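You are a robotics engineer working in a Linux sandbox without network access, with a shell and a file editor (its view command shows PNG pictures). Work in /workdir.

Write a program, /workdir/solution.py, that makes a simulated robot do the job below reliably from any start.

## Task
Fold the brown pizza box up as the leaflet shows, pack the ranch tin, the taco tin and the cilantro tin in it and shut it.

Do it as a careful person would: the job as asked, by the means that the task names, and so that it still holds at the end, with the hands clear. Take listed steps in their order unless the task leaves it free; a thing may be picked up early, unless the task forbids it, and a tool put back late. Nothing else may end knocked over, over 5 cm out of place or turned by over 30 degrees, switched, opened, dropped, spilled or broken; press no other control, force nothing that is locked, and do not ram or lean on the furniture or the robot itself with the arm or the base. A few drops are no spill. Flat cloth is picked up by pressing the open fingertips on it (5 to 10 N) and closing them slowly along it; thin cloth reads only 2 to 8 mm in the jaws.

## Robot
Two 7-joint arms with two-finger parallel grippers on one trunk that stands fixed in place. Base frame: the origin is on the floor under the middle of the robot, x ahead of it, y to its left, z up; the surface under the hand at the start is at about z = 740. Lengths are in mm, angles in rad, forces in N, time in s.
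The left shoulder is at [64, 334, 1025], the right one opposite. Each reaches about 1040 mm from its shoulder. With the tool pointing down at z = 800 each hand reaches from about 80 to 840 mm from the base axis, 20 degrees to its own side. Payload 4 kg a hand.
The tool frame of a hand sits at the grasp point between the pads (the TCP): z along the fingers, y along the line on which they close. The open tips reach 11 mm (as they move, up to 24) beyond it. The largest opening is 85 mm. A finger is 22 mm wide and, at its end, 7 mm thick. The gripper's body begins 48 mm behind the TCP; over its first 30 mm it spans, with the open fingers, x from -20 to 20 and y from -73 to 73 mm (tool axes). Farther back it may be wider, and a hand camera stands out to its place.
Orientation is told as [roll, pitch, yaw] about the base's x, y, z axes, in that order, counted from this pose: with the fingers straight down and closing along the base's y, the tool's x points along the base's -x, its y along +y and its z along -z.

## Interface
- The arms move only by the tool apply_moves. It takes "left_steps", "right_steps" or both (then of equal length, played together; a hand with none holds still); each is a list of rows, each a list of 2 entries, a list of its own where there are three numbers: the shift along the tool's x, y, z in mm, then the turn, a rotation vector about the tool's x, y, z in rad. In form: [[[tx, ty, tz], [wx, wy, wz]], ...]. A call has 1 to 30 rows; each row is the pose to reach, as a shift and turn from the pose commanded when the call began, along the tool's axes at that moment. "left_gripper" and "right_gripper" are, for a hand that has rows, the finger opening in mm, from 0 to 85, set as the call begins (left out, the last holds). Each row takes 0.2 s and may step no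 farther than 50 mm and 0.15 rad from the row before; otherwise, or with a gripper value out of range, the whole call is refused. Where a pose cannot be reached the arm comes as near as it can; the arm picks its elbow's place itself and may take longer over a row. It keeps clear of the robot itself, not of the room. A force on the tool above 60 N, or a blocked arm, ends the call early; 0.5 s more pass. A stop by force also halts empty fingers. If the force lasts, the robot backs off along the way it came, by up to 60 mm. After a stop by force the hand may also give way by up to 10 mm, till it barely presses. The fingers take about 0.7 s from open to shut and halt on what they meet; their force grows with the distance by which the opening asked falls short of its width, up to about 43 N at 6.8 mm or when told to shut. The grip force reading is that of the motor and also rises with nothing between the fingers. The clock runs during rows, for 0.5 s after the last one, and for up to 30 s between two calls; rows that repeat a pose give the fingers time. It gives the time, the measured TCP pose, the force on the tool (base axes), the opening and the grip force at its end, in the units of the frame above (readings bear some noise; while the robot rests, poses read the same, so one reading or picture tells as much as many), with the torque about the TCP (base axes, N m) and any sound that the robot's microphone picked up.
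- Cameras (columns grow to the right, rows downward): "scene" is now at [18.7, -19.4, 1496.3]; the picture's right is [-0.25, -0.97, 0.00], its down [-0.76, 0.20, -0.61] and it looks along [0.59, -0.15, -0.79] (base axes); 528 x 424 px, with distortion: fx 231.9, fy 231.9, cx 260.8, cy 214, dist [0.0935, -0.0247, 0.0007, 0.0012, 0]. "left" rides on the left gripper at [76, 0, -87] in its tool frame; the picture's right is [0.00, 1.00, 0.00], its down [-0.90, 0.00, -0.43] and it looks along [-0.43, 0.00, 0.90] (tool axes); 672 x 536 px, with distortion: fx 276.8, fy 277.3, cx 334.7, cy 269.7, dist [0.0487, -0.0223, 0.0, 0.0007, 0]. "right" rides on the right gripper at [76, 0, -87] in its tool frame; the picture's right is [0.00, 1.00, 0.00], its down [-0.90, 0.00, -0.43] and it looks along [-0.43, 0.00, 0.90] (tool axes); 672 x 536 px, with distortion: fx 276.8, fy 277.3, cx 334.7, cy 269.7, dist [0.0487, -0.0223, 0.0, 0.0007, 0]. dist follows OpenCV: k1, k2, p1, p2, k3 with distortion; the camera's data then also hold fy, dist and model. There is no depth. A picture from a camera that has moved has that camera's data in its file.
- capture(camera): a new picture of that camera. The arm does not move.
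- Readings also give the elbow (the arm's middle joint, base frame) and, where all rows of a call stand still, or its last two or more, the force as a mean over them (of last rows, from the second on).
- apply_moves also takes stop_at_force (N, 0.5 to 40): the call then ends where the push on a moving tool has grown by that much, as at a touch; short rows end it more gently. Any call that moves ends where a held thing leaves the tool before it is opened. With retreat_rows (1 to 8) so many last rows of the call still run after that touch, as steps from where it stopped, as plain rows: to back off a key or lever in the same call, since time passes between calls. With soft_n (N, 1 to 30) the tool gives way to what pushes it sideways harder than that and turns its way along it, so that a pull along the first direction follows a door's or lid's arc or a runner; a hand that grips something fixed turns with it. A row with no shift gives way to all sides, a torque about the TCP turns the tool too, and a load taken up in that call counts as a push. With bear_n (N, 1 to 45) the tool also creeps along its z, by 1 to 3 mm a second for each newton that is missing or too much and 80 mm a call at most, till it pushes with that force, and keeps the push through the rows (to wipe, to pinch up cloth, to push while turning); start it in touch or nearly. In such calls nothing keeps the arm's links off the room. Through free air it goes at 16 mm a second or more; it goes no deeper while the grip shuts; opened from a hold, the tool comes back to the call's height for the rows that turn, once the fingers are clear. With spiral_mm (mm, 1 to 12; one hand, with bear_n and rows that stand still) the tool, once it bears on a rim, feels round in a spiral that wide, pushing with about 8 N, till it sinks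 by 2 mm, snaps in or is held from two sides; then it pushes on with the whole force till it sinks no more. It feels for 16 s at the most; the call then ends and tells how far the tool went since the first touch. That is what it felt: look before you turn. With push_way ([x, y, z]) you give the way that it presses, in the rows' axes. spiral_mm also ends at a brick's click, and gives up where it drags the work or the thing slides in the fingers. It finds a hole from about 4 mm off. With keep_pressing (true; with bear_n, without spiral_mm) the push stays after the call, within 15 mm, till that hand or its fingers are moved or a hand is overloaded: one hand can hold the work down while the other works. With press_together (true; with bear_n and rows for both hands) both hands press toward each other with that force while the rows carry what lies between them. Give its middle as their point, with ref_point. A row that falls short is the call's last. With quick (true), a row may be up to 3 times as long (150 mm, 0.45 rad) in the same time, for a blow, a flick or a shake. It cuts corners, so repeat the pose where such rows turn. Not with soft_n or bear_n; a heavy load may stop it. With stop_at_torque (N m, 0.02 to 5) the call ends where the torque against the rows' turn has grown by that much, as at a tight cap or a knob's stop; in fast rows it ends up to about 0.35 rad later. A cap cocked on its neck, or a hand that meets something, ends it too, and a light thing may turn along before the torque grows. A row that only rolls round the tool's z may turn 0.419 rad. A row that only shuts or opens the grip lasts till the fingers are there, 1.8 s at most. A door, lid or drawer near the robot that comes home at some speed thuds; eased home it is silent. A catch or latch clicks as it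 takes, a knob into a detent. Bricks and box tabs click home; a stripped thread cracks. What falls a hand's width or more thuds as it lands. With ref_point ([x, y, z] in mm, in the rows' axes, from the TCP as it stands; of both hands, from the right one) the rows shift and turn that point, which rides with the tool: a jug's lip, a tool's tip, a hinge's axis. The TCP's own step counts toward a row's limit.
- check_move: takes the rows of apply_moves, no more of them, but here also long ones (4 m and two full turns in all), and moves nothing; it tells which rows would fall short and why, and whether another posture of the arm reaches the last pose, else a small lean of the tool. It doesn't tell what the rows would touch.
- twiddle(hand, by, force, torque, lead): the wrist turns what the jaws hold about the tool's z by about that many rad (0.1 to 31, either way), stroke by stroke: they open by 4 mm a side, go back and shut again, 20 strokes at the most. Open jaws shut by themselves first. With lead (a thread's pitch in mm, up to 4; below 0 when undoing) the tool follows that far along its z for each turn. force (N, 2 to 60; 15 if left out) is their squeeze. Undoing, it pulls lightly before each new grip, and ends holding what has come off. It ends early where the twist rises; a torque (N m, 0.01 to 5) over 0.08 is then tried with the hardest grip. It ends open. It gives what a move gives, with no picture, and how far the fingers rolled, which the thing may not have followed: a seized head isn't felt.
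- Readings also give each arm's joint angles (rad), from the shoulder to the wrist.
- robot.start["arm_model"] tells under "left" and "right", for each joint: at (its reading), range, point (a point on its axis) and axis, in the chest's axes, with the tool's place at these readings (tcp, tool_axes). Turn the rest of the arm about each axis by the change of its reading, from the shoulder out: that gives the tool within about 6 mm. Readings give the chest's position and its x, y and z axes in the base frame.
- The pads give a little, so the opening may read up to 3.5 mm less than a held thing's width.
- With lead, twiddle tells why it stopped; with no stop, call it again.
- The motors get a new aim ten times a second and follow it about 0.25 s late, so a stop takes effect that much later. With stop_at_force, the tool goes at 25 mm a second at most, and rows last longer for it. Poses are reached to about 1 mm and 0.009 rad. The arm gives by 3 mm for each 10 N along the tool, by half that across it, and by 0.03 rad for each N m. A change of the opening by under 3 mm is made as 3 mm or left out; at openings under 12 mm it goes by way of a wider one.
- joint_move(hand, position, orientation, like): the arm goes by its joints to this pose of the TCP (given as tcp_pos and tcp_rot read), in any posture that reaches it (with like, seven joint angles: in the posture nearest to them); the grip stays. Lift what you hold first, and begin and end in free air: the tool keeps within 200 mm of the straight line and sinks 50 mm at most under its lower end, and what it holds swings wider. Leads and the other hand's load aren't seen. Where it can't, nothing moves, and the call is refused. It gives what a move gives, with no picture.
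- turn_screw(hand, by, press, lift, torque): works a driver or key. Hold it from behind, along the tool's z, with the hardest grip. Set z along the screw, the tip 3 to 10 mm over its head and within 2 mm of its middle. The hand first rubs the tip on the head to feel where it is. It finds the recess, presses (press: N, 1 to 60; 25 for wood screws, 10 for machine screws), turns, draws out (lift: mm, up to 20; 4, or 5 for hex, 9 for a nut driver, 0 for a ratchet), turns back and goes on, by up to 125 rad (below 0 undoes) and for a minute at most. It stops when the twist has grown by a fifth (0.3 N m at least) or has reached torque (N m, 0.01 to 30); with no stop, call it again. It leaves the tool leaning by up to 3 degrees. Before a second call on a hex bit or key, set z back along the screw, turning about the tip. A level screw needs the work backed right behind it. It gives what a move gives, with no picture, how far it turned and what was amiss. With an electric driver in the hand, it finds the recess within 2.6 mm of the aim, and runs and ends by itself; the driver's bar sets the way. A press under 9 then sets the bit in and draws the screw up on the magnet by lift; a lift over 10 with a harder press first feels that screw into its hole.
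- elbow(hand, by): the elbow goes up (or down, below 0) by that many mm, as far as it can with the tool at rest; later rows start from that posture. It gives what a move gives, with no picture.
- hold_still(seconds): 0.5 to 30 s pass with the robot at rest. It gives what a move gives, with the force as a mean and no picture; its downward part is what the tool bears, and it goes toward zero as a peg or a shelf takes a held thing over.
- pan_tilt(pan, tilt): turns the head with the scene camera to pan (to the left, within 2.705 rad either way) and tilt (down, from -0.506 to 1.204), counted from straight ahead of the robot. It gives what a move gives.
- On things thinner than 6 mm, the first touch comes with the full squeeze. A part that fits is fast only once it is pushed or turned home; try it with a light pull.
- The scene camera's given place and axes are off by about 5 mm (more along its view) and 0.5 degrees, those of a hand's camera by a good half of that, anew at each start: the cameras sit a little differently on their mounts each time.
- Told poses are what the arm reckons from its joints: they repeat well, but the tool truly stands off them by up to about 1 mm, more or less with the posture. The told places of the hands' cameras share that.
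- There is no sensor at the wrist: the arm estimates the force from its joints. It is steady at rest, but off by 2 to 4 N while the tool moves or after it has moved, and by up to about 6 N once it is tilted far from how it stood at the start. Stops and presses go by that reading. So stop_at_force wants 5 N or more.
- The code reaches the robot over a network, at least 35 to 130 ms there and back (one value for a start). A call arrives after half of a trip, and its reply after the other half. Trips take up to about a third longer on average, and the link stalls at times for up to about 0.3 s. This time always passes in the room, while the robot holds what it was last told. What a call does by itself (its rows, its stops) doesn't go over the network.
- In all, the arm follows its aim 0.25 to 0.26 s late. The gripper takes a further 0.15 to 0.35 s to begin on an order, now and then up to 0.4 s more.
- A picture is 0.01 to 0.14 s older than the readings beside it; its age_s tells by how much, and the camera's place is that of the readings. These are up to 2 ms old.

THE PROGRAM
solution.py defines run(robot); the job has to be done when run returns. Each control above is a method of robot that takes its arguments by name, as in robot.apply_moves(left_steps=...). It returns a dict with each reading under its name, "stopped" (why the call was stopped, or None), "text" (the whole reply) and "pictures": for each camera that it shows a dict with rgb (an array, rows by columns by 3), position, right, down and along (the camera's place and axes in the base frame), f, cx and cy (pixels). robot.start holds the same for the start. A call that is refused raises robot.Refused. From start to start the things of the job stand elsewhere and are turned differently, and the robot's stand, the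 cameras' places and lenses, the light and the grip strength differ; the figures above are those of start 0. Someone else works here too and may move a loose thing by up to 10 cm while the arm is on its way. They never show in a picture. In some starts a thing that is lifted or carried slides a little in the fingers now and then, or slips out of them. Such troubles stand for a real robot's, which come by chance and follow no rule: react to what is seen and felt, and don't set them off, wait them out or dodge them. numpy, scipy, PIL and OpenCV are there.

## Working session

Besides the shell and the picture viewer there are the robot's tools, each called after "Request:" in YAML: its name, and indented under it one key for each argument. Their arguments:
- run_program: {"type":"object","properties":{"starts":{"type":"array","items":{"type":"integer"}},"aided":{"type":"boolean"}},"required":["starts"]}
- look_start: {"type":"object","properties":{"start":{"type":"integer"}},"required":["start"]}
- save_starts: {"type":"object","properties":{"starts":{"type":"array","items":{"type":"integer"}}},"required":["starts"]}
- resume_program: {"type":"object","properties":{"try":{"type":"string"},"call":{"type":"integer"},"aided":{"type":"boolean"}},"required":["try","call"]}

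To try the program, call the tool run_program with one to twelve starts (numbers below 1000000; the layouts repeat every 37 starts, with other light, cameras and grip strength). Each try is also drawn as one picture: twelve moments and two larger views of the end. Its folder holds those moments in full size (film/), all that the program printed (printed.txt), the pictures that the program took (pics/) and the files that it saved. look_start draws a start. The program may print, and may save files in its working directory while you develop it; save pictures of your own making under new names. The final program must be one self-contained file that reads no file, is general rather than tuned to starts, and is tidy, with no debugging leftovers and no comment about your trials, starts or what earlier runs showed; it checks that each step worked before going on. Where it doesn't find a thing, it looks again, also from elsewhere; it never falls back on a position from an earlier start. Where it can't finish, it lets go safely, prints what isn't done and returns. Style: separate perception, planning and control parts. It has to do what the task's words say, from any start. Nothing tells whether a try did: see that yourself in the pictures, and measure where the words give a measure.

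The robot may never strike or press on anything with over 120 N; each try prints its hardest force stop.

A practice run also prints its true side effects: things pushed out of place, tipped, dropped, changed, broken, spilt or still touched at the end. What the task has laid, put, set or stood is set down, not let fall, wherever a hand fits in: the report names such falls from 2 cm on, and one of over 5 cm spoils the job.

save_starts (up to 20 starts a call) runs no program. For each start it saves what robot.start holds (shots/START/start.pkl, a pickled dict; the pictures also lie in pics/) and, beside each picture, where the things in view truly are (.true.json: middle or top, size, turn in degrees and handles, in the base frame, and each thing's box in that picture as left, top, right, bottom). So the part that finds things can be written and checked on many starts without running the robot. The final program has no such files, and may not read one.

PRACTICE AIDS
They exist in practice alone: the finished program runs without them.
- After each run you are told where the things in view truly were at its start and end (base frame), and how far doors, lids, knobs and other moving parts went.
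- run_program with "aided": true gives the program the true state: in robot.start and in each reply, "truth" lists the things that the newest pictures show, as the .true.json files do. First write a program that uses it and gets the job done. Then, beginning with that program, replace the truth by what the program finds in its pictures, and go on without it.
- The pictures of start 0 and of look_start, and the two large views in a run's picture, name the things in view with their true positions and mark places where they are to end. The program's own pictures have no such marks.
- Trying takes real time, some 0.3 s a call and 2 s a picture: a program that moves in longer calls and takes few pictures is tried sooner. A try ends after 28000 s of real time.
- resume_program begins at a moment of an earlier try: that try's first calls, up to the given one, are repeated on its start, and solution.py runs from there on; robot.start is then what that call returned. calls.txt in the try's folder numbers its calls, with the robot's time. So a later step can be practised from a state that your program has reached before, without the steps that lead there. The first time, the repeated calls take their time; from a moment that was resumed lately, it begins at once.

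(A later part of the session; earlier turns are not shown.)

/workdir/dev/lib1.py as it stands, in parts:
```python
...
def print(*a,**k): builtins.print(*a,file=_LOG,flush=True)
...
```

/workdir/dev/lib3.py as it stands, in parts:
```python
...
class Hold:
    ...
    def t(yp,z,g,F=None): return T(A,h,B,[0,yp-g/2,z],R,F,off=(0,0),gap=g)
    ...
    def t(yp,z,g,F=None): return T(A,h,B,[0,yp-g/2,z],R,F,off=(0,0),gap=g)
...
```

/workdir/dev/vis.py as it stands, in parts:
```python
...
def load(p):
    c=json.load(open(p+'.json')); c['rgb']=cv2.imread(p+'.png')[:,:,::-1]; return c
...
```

```bash
cd /workdir && python3 - <<'EOF'
import json,numpy as np,pickle
Tb=json.load(open('dev/tables.json')); P=json.load(open('dev/poses.json'))
for s in range(37):
    T={}
    for cam in ('scene','left','right'):
        for x in json.load(open(f'shots/{s}/pics/000_{cam}.true.json'))['things']: T[x['name']]=x
    a,d,r,l=Tb[str(s)]; r=l-1045 if abs(l-r-1045)>20 else r
    st=pickle.load(open(f'shots/{s}/start.pkl','rb'))
    tins=[T[k+' tin']['centre'][:2] for k in ('ranch','taco','cilantro') if k+' tin' in T]
    print(s,'edge',int(d),'wall',int(r),'blank',np.round(P[str(s)][:2]).astype(int),'tins',' '.join(f'{t[0]:.0f},{t[1]:.0f}' for t in tins),'gap',int(min(t[1] for t in tins)-r) if tins else '', 'R',np.round(st['right_tcp_pos']).astype(int),np.round(st['right_joint angles'],1)[[0,1,2,4,6]],'Lq',np.round(st['left_joint angles'],1)[[0,2,6]])
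EOF
```

```text
0 edge 362 wall -600 blank [ 545 -119] tins 579,-451 669,-435 759,-450 gap 149 R [ 411 -472  992] [ 0.3  0.3  0.9 -0.3 -2.5] Lq [0.8 0.  2.3]
1 edge 457 wall -491 blank [617 -48] tins 789,-311 716,-366 629,-393 gap 98 R [ 411 -415 1083] [ 0.9  0.3  1.5 -0.3 -2.5] Lq [ 0.3 -0.4  2.5]
2 edge 399 wall -473 blank [632  14] tins 707,-299 616,-304 528,-278 gap 169 R [ 518 -352 1039] [ 0.5  0.5  0.9 -0.4 -2.8] Lq [ 0.1 -0.5  2.5]
3 edge 463 wall -555 blank [611 -45] tins 542,-434 633,-432 719,-462 gap 93 R [ 304 -345 1062] [-1.7 -0.5 -1.  -0.4 -2.4] Lq [ 0.4 -0.4  2.3]
4 edge 358 wall -492 blank [602 -28] tins 706,-305 636,-364 550,-395 gap 97 R [ 514 -358 1039] [ 0.5  0.4  0.9 -0.4 -2.7] Lq [ 0.5 -0.4  2.2]
5 edge 508 wall -602 blank [653 -82] tins 778,-385 715,-451 633,-491 gap 111 R [ 540 -510 1008] [ 0.1  0.6  0.8 -0.4 -2.4] Lq [ 0.4 -0.4  2.5]
6 edge 344 wall -493 blank [507  13] tins 537,-311 628,-305 716,-331 gap 162 R [ 422 -394 1066] [ 0.7  0.2  1.2 -0.2 -2.7] Lq [ 0.3 -0.4  2.5]
7 edge 421 wall -538 blank [628 -59] tins 768,-416 681,-388 609,-331 gap 122 R [ 485 -398 1052] [ 0.5  0.4  1.  -0.3 -2.7] Lq [0.6 0.  2.6]
8 edge 223 wall -511 blank [417 -14] tins 423,-323 510,-352 581,-410 gap 101 R [ 318 -333 1051] [-1.8 -0.5 -1.1 -0.5 -2.3] Lq [ 0.6 -0.2  2.5]
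9 edge 308 wall -494 blank [455  29] tins 649,-370 561,-344 487,-290 gap 124 R [ 520 -404  992] [ 0.6  0.7  1.3 -0.6 -2.4] Lq [ 0.7 -0.1  2.3]
10 edge 464 wall -554 blank [649 -64] tins 627,-417 719,-422 803,-459 gap 95 R [ 515 -461 1002] [ 0.3  0.5  0.9 -0.4 -2.5] Lq [ 0.8 -0.1  2.3]
11 edge 368 wall -484 blank [577  16] tins 456,-337 545,-355 623,-403 gap 81 R [ 469 -372 1016] [ 0.7  0.4  1.1 -0.4 -2.7] Lq [ 0.4 -0.3  2.5]
12 edge 409 wall -502 blank [658 -65] tins 510,-308 598,-331 673,-382 gap 120 R [ 326 -324 1019] [-1.8 -0.5 -1.2 -0.5 -2.4] Lq [ 0.4 -0.3  2.5]
13 edge 373 wall -596 blank [ 583 -158] tins 431,-509 516,-474 607,-470 gap 87 R [ 358 -513 1008] [-0.1  0.1  0.5 -0.1 -2.5] Lq [0.9 0.2 2.4]
14 edge 409 wall -502 blank [574 -43] tins 633,-353 724,-362 806,-402 gap 100 R [ 480 -403 1014] [ 0.4  0.4  0.9 -0.3 -2.6] Lq [ 0.3 -0.4  2.4]
15 edge 414 wall -552 blank [604 -15] tins 837,-397 746,-399 659,-369 gap 153 R [ 473 -456 1011] [ 0.3  0.4  0.8 -0.3 -2.5] Lq [ 0.4 -0.3  2.4]
16 edge 419 wall -483 blank [628 -28] tins 664,-414 734,-356 820,-326 gap 69 R [ 520 -350 1046] [ 0.5  0.5  0.9 -0.4 -2.7] Lq [ 0.6 -0.   2.5]
17 edge 415 wall -482 blank [617 -35] tins 801,-298 714,-327 623,-324 gap 155 R [ 492 -388 1024] [ 0.5  0.4  1.  -0.4 -2.6] Lq [ 0.2 -0.4  2.5]
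18 edge 311 wall -528 blank [532 -86] tins 535,-361 626,-355 714,-382 gap 146 R [ 487 -462  996] [ 0.2  0.4  0.8 -0.3 -2.5] Lq [0.9 0.1 2.3]
19 edge 413 wall -465 blank [650  46] tins 582,-385 667,-350 758,-346 gap 80 R [ 492 -388 1041] [ 0.5  0.4  0.9 -0.3 -2.7] Lq [ 0.1 -0.6  2.4]
20 edge 408 wall -497 blank [603 -50] tins 485,-367 576,-365 662,-395 gap 102 R [ 427 -392  991] [ 0.8  0.5  1.5 -0.5 -2.4] Lq [0.9 0.1 2.4]
21 edge 416 wall -495 blank [568  33] tins 770,-345 681,-326 604,-276 gap 150 R [ 563 -368  996] [ 0.4  0.6  0.9 -0.5 -2.7] Lq [ 0.2 -0.5  2.5]
22 edge 462 wall -495 blank [635   3] tins 856,-358 765,-345 685,-302 gap 137 R [ 484 -384 1029] [ 0.6  0.5  1.2 -0.4 -2.6] Lq [ 0.3 -0.4  2.5]
23 edge 315 wall -502 blank [462  31] tins 684,-309 593,-318 504,-295 gap 184 R [ 484 -406 1045] [ 0.6  0.5  1.2 -0.4 -2.5] Lq [ 0.1 -0.7  2.4]
24 edge 317 wall -491 blank [517  32] tins 513,-328 602,-349 678,-400 gap 91 R [ 323 -327 1028] [-1.8 -0.5 -1.1 -0.5 -2.4] Lq [0.8 0.  2.3]
25 edge 371 wall -496 blank [502 -14] tins 724,-273 639,-308 548,-313 gap 183 R [ 484 -399 1047] [ 0.5  0.4  1.  -0.3 -2.6] Lq [ 0.3 -0.5  2.4]
26 edge 289 wall -533 blank [567 -23] tins 582,-392 491,-379 411,-335 gap 141 R [ 316 -334 1002] [-1.8 -0.5 -1.2 -0.5 -2.4] Lq [ 0.7 -0.1  2.3]
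27 edge 399 wall -499 blank [569  -6] tins 605,-331 696,-342 778,-383 gap 116 R [ 520 -393 1041] [ 0.5  0.5  1.1 -0.5 -2.6] Lq [ 0.7 -0.1  2.3]
28 edge 360 wall -489 blank [553 -45] tins 706,-326 629,-375 540,-394 gap 95 R [ 462 -424 1018] [ 0.4  0.4  1.  -0.3 -2.6] Lq [ 0.2 -0.5  2.5]
29 edge 397 wall -490 blank [653 -34] tins 540,-366 628,-339 719,-344 gap 124 R [ 389 -379  980] [ 1.   0.4  1.5 -0.4 -2.5] Lq [ 0.4 -0.4  2.3]
30 edge 358 wall -550 blank [538 -70] tins 746,-389 655,-382 572,-343 gap 161 R [ 293 -354 1059] [-1.7 -0.5 -1.  -0.4 -2.3] Lq [ 0.4 -0.3  2.4]
31 edge 305 wall -498 blank [510   8] tins 725,-355 634,-359 547,-331 gap 139 R [ 465 -421 1058] [ 0.5  0.3  1.  -0.3 -2.6] Lq [ 0.3 -0.4  2.4]
32 edge 507 wall -602 blank [640 -77] tins 750,-498 828,-451 918,-433 gap 104 R [ 483 -399  998] [ 0.5  0.4  0.9 -0.3 -2.6] Lq [ 0.7 -0.1  2.3]
33 edge 375 wall -524 blank [548 -45] tins 783,-413 692,-412 606,-379 gap 111 R [ 502 -471 1012] [ 0.3  0.5  0.9 -0.4 -2.5] Lq [ 0.5 -0.3  2.5]
34 edge 404 wall -486 blank [618   6] tins 583,-331 666,-293 757,-286 gap 155 R [ 522 -347 1003] [ 0.5  0.5  0.9 -0.4 -2.7] Lq [ 0.6 -0.1  2.5]
35 edge 417 wall -496 blank [564 -59] tins 699,-379 608,-384 521,-358 gap 112 R [ 450 -360 1048] [ 0.8  0.4  1.3 -0.4 -2.6] Lq [ 0.7 -0.1  2.3]
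36 edge 502 wall -490 blank [653  15] tins 604,-378 695,-379 781,-411 gap 79 R [ 457 -294 1068] [-0.5  0.3 -0.8  0.2  2.8] Lq [ 0.3 -0.4  2.5]
```

```bash
cd /workdir && ls && cat mk L L2 && wc dev/*.py
```

```text
L
L2
__pycache__
dev
mk
pics
runs
shots
solution.py
start0
v
#!/bin/bash
cd /workdir; cat dev/lib0.py dev/lib1.py dev/kin.py dev/lib2.py dev/lib3.py > solution.py; cat >> solution.py; python3 -m py_compile solution.py; date
#!/bin/bash
d=$(ls -d /workdir/runs/* | tail -${1:-1} | head -1); echo $d; cat $d/log.txt 2>/dev/null || cat $d/*/log.txt
#!/bin/bash
./L | sed 's/(array(\[ *-\?0., *-\?0., *1.\]), 0)//; s/[LR]be=9[0-9] *//g; s/array//; s/ \+/ /g'; date; tail -1 $(ls -d runs/* | tail -1)/calls.txt
   34   119  1377 dev/geo.py
   23    53  1257 dev/kin.py
   36    93  1928 dev/lay.py
   50   371  4135 dev/lib0.py
   37   274  3476 dev/lib1.py
   59   174  3470 dev/lib2.py
  278   841 17468 dev/lib3.py
   21    54  1291 dev/t1.py
   17    48  1199 dev/t2.py
   19    67  1071 dev/t3.py
   15    42   777 dev/t4.py
   11    30   571 dev/top.py
   19    48  1003 dev/vis.py
  619  2214 39023 total
```

```bash
cd /workdir && cat dev/lib0.py dev/lib1.py dev/kin.py dev/lib2.py
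```

```text
import numpy as np, cv2, pickle
from scipy.spatial.transform import Rotation as Rot
R_DOWN = np.diag([-1.0, 1.0, -1.0])
def rpy2R(r): return Rot.from_euler('xyz', r).as_matrix() @ R_DOWN
def R2rpy(R): return Rot.from_matrix(R @ R_DOWN).as_euler('xyz')
def rot(axis, a):
    axis=np.asarray(axis,float); return Rot.from_rotvec(axis/np.linalg.norm(axis)*a).as_matrix()
D=np.pi/180
class Arms:
    def __init__(s, robot):
        s.r=robot; s.last=robot.start; s.cmd={}
        for h in ('left','right'): s.sync(h)
        s.K={h:Kin(robot.start if 'arm_model' in robot.start else MODEL,h) for h in ('left','right')}
    def meas(s,h): return np.array(s.last[h+'_tcp_pos'],float), rpy2R(s.last[h+'_tcp_rot'])
    def sync(s,h): s.cmd[h]=s.meas(h)
    def force(s,h): return np.array(s.last[h+'_ft_force'])
    def interp(s,h,targets,step=40,astep=0.12):
        p0,R0=s.cmd[h]; out=[]
        for p,R in targets:
            p=np.asarray(p,float)
            w=Rot.from_matrix(R0.T@R).as_rotvec()
            n=max(1,int(np.ceil(max(np.linalg.norm(p-p0)/step,np.linalg.norm(w)/astep)-1e-6)))
            for i in range(1,n+1): out.append((p0+(p-p0)*i/n,R0@Rot.from_rotvec(w*i/n).as_matrix()))
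            p0,R0=p,R
        return out
    def rows(s,h,poses):
        p0,R0=s.cmd[h]
        return [[(R0.T@(p-p0)).tolist(),Rot.from_matrix(R0.T@R).as_rotvec().tolist()] for p,R in poses]
    def play(s,paths,grip=None,**kw):
        n=max(len(v) for v in paths.values())
        paths={h:v+[v[-1]]*(n-len(v)) for h,v in paths.items()}
        for i in range(0,n,30):
            a=dict(kw)
            for h,v in paths.items():
                a[h+'_steps']=s.rows(h,v[i:i+30])
                if grip and h in grip and i==0: a[h+'_gripper']=grip[h]
            s.last=s.r.apply_moves(**a)
            if s.last['stopped'] or 'bear_n' in kw or 'soft_n' in kw:
                for h in paths: s.sync(h)
                if s.last['stopped']:
                    (print('STOP',s.last['stopped'][:150]) if 'as was asked' not in s.last['stopped'] else 0); return s.last
            else:
                for h,v in paths.items(): s.cmd[h]=v[i:i+30][-1]
        return s.last
    def go(s,h,*targets,grip=None,step=40,astep=0.12,**kw):
        return s.play({h:s.interp(h,targets,step,astep)},None if grip is None else {h:grip},**kw)
    def show(s,h,tag=''):
        p,R=s.meas(h)
        print(tag,h,'t',s.last['time_s'],'p',p.round(1),'err',(p-s.cmd[h][0]).round(1),'F',s.force(h),'gap',s.last[h+'_finger_gap'],'q',np.round(s.last[h+'_joint angles'],2))
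MODEL={'arm_model': {'left': {'at': [0.84142, 0.36512, 0.04433, 1.38474, -0.01431, 1.39399, 2.34694], 'range': [[-3.05433, 3.05433], [-2.19911, 2.19911], [-3.05433, 3.05433], [0.03491, 2.53073], [-3.05433, 3.05433], [-2.04204, 2.04204], [-3.05433, 3.05433]], 'point': [[60.0, 330.0, -128.4], [64.0, 333.6, 0.0], [118.8, 281.8, 196.5], [164.3, 221.4, 392.9], [303.0, 70.2, 355.8], [375.8, -4.5, 337.0], [375.6, -4.2, 169.5]], 'axis': [[0.0, 0.0, -1.0], [0.7456, 0.6664, 0.0], [0.2379, -0.2662, 0.9341], [0.7173, 0.6966, 0.0158], [0.6876, -0.704, -0.1777], [0.7156, 0.6985, 0.0017], [0.0, 0.0025, -1.0]], 'slides': [False, False, False, False, False, False, False], 'tcp': [375.6, -3.8, 27.5], 'tool_axes': [[-1.0, 0.0028, 0.0], [0.0028, 1.0, 0.0025], [0.0, 0.0025, -1.0]]}, 'right': {'at': [-1.75877, -0.50754, -1.14686, 1.97065, -0.466, 1.41407, -2.39878], 'range': [[-3.05433, 3.05433], [-2.19911, 2.19911], [-3.05433, 3.05433], [0.03491, 2.53073], [-3.05433, 3.05433], [-2.04204, 2.04204], [-3.05433, 3.05433]], 'point': [[60.0, -330.0, -128.4], [54.7, -329.0, 0.0], [67.6, -227.4, 183.9], [90.2, -122.4, 364.9], [245.4, -257.2, 329.5], [322.6, -327.8, 313.0], [322.8, -327.6, 145.6]], 'axis': [[0.0, 0.0, 1.0], [0.9824, -0.1869, 0.0], [-0.0909, -0.4775, -0.8739], [0.553, 0.7057, -0.443], [-0.7275, 0.6681, 0.156], [0.6765, 0.7365, 0.0009], [-0.0006, -0.0007, 1.0]], 'slides': [False, False, False, False, False, False, False], 'tcp': [322.9, -327.5, 3.5], 'tool_axes': [[-1.0, 0.0002, -0.0006], [0.0002, 1.0, 0.0007], [0.0006, 0.0007, -1.0]]}}, 'chest position': [-0.1, 0.2, 1024.8]}
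KEYS=['left side','right side','left front ear','right front ear','left back ear','right back ear','front wall','wall top','inner wall','back wall','lid','left lid wing','right lid wing','lid flap']
SH=['Ls','Rs','Lfe','Rfe','Lbe','Rbe','fw','top','in','bw','lid','Lw','Rw','flap']
def tru(r):
    t=r.get('truth') or []
    if isinstance(t,dict): t=t['things']
    return {x['name'].replace('brown pizza box','').strip():x for x in t}
def state(r):
    t=tru(r); b=t.get('')
    return (f"box {b['centre'][0]:.0f},{b['centre'][1]:.0f},{b['centre'][2]:.0f} y{b['yaw']:.0f} t{b['tilt']} " if b else '')+' '.join(f"{s}={t[k]['now']:.0f}" for k,s in zip(KEYS,SH) if k in t and abs(t[k]['now'])>0.6)
class Frame:
    def __init__(s,x,y,yaw,z=740.): s.o=np.array([x,y,z],float); s.R=rot([0,0,1],yaw); s.yaw=yaw
    def tip(s,p,R=R_DOWN,reach=24.,off=(0,0)):
        Rw=s.R@R
        return s.o+s.R@np.array(p,float)-Rw@np.array([off[0],off[1],reach]),Rw
    def loc(s,p): return s.R.T@(np.array(p)-s.o)
def ori(yaw=0,rx=0,ry=0): return rot([1,0,0],rx*D)@rot([0,1,0],ry*D)@rot([0,0,1],yaw*D)@R_DOWN
np.set_printoptions(suppress=True)
def log(A,h,B,tag='',reach=24.):
    p,R=A.meas(h)
    print(f"{tag} {h[0]} t={A.last['time_s']} tip",B.loc(p+R[:,2]*reach).round(1),'F',(B.R.T@A.force(h)).round(1),'g',A.last[h+'_finger_gap'],state(A.last), A.last.get('sound',''))
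import builtins
_LOG=open('log.txt','w')
def print(*a,**k): builtins.print(*a,file=_LOG,flush=True)
POSES={'0': [545.2479, -118.9836, 0.4969], '1': [616.9289, -48.1376, -0.1507], '2': [632.0236, 13.9527, 0.0428], '3': [610.9322, -45.1337, -0.4359], '4': [602.495, -27.8604, -0.2936], '5': [653.2977, -82.4352, 0.0039], '6': [507.3603, 13.0991, -0.2595], '7': [628.2948, -58.7632, -0.251], '8': [417.0144, -13.8239, 0.3988], '9': [454.8909, 29.3203, 0.4013], '10': [648.7962, -64.3003, 0.2721], '11': [576.5643, 15.8366, 0.1287], '12': [658.043, -64.6829, 0.1295], '13': [582.6558, -157.8798, 0.3967], '14': [574.2442, -42.5317, -0.4617], '15': [604.256, -15.0187, 0.1658], '16': [627.7315, -27.67, 0.4203], '17': [616.6254, -34.7856, -0.1315], '18': [532.1639, -86.4995, -0.0172], '19': [649.6055, 46.4504, 0.4006], '20': [602.9756, -50.2245, 0.0914], '21': [568.076, 33.1638, 0.5915], '22': [635.1797, 2.9211, 0.1209], '23': [461.7388, 31.2958, -0.2228], '24': [517.0144, 31.5915, -0.0377], '25': [502.4844, -14.1615, 0.3231], '26': [566.9898, -22.8612, -0.1375], '27': [568.9448, -5.6574, 0.047], '28': [552.83, -44.7203, -0.0642], '29': [653.3535, -34.1371, -0.1351], '30': [537.6004, -70.2496, 0.5528], '31': [509.5637, 8.1143, 0.0352], '32': [640.1975, -77.384, -0.054], '33': [547.6, -44.5729, -0.0264], '34': [618.4123, 6.208, 0.1597], '35': [564.2623, -59.1906, -0.3556], '36': [653.1543, 14.9439, 0.0136]}
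def true_frame(r):
    b=tru(r)['']
    for p in POSES.values():
        if abs(p[0]-b['centre'][0])<1.1 and abs(p[1]-b['centre'][1])<1.1 and abs(p[2]/D-b['yaw'])<1: return Frame(*p)
    return Frame(b['centre'][0],b['centre'][1],b['yaw']*D)
def jmove(A,h,pose,like):
    A.last=A.r.joint_move(hand=h,position=list(map(float,pose[0])),orientation=R2rpy(pose[1]).tolist(),like=like); A.sync(h)
def press(A,h,B,p,R,reach,n,grip=None):
    p=np.array(p,float)
    A.go(h,B.tip(p+[0,0,8],R,reach),grip=grip)
    A.go(h,B.tip(p+[0,0,-6],R,reach),stop_at_force=8,step=3)
    way=(A.cmd[h][1].T@[0,0,-1.]).tolist()
    A.go(h,*[A.cmd[h]]*5,bear_n=n,keep_pressing=True,push_way=way); log(A,h,B,'press',reach)
class Kin:
    def __init__(s,start,h):
        m=start['arm_model'][h]; s.at=np.array(m['at']); s.ax=np.array(m['axis']); s.ax/=np.linalg.norm(s.ax,axis=1)[:,None]
        o=np.array(start['chest position']); s.pt=np.array(m['point'])+o; s.tcp=np.array(m['tcp'])+o
        u,_,v=np.linalg.svd(np.array(m['tool_axes']).T); s.R=u@v; s.rng=np.array(m['range'])
    def fk(s,q):
        R=np.eye(3); t=np.zeros(3); pts=[];axs=[]
        for a,p,d in zip(s.ax,s.pt,np.asarray(q)-s.at):
            pts.append(R@p+t); axs.append(R@a); Q=Rot.from_rotvec(a*d).as_matrix()
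            t=t+R@(p-Q@p); R=R@Q
        return R@s.tcp+t,R@s.R,np.array(pts),np.array(axs)
    def ik(s,pose,q3=-0.3):
        p,R=pose; free=[0,1,3,4,5,6]
        q=np.array([0.4,0.7,q3,1.3,0,1.1,0.])
        _,R0,_,ax=s.fk(q); q[6]=Rot.from_matrix(R@R0.T).as_rotvec()@ax[6]
        for i in range(60):
            p0,R0,pt,ax=s.fk(q)
            e=np.r_[(p-p0)/300,Rot.from_matrix(R@R0.T).as_rotvec()]
            if np.linalg.norm(e)<1e-4: break
            J=np.vstack([np.cross(ax,p0-pt).T/300,ax.T])[:,free]
            dq=J.T@np.linalg.solve(J@J.T+1e-3*np.eye(6),e); q[free]+=dq*min(1,0.4/np.abs(dq).max())
        q[6]=(q[6]+np.pi)%(2*np.pi)-np.pi
        return q,np.linalg.norm(e)
PIV={'left side':(-91.4,0),'right side':(91.4,0),'front wall':(0,-86.6),'back wall':(0,86.6)}
def refit(A,B=None):
    t=tru(A.last); b=t['']
    a=[(0,0),(0,1.8)]; w=[b['centre'][:2],t['inside']['top'][:2] if 'inside' in t else b['centre'][:2]]
    for k,v in PIV.items():
        if k in t: a.append(v); w.append(t[k]['pivot'][:2])
    a=np.array(a,float); w=np.array(w,float); a0=a-a.mean(0); w0=w-w.mean(0)
    y=np.arctan2((a0[:,0]*w0[:,1]-a0[:,1]*w0[:,0]).sum(),(a0*w0).sum()) if len(a)>3 else b['yaw']*D
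    o=w.mean(0)-rot([0,0,1],y)[:2,:2]@a.mean(0)
    return Frame(o[0],o[1],y)

def reach_of(g): return 11+np.sqrt(57.5**2-(g/2-5.6)**2)-44.1
CORNER=(11,0)
def tipof(A,h,B,reach=24,off=CORNER):
    p,R=A.meas(h); return B.loc(p+R@[off[0],off[1],reach])
def lg(A,h,B,tag,reach=24,off=CORNER):
    print(f"{tag} {h[0]} t={A.last['time_s']} tip",tipof(A,h,B,reach,off).round(1),'F',(B.R.T@A.force(h)).round(1),'g',A.last[h+'_finger_gap'],state(A.last),' '.join(l for l in A.last['text'].split('\n') if 'sound' in l or 'heard' in l or 'click' in l or 'short' in l)[:200])
def see(A,cam):
    A.last=dict(A.last,truth=A.r.capture(camera=cam)['truth']); print('  see',cam,state(A.last))
def posture(A,h,pose,q3=-0.3):
    q,e=A.K[h].ik(pose,q3); jmove(A,h,pose,q.tolist()); A.show(h)
def hold(A,h,B,p,R,n,grip=50,off=CORNER,high=75):
    p=np.array([p[0],p[1],3.]); reach=reach_of(grip)
    A.go(h,B.tip(p+[0,0,high],R,reach,off),B.tip(p+[0,0,1.0],R,reach,off),grip=grip,step=30)
    way=(A.cmd[h][1].T@[0,0,-1.]).tolist()
    A.go(h,*[A.cmd[h]]*6,bear_n=n,keep_pressing=True,push_way=way); lg(A,h,B,'hold',reach,off)
def unhold(A,h,up=80):
    A.sync(h); p,R=A.cmd[h]
    A.go(h,(p+[0,0,12],R),(p+[0,0,up],R))
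def lift_edge(A,h,B,hinge,d,L,R,half,N,th1=46,off=CORNER,back=20):
    d=np.array([d[0],d[1],0.]); H=np.array([hinge[0],hinge[1],0.]); up=np.array([0,0,1.])
    T=lambda p:B.tip(p,R,24,off)
    s=H-d*(L+half+6)
    A.go(h,T(s+up*75),T(s+up*3),grip=0,step=30)
    A.go(h,T(s-up*4),stop_at_force=5,step=2); lg(A,h,B,'touch',24,off)
    z=tipof(A,h,B,24,off)[2]
    A.go(h,T(H-d*(L+half-N*0.5)+up*(z+0.2)),step=3); lg(A,h,B,'edge',24,off)
    dw=B.R@d
    for i in range(4):
        f=-A.force(h)@dw
        if f>N-2: break
        p,Rc=A.cmd[h]; A.go(h,(p+dw*np.clip((N-f)*0.9,0,9),Rc),step=3); lg(A,h,B,' load',24,off)
    p,Rc=A.cmd[h]; a0=np.arcsin(np.clip((tipof(A,h,B,24,off)[2]-z)/L,0,0.5))
    arc=lambda a:(p+dw*L*(np.cos(a0)-np.cos(a))+up*L*(np.sin(a)-np.sin(a0))+(dw*np.cos(a)-up*np.sin(a))*np.interp(a,[a0,15*D,46*D],[0,2,2]),Rc)
    A.go(h,*[arc(a) for a in np.linspace(a0,th1*D,9)[1:]]); lg(A,h,B,' lifted',24,off)
    A.go(h,arc(th1*D*0.75),arc(th1*D*0.5),T(s+up*L*np.sin(th1*D*0.5)),T(s+up*(z+2))); lg(A,h,B,' let go',24,off)
def side_path(th):
    a=th*D
    if th<=90: return -49.6*np.cos(a)-1.5*np.sin(a), 1.5+49.6*np.sin(a)-15
    r=np.interp(th,[90,135],[35,38])
    return -r*np.cos(a)-1.5*np.sin(a),1.5+r*np.sin(a)-1.5*np.cos(a)
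def fold_side(A,B,sx,y,y2,R,half):
    lift_edge(A,'right',B,(sx*91.4,y),(-sx,0),49.6,R,half,17)
    B=refit(A)
    P=lambda t,pre:B.tip([sx*(91.4-side_path(t)[0]+half-pre),y2,max(2,side_path(t)[1])],R,24,CORNER)
    A.go('right',P(18,-5),P(18,0),P(18,4),*[P(t,4) for t in (25,35,45,55,65,78,90,102,114,126)],P(134,2),P(138,2)); lg(A,'right',B,'over')
    A.go('right',*[P(t,0) for t in (120,100,80,60)],B.tip([sx*135,y2,85],R,24,CORNER)); lg(A,'right',B,'off')
    return B
RL=ori(270,-15); RR=ori(90,15)
```

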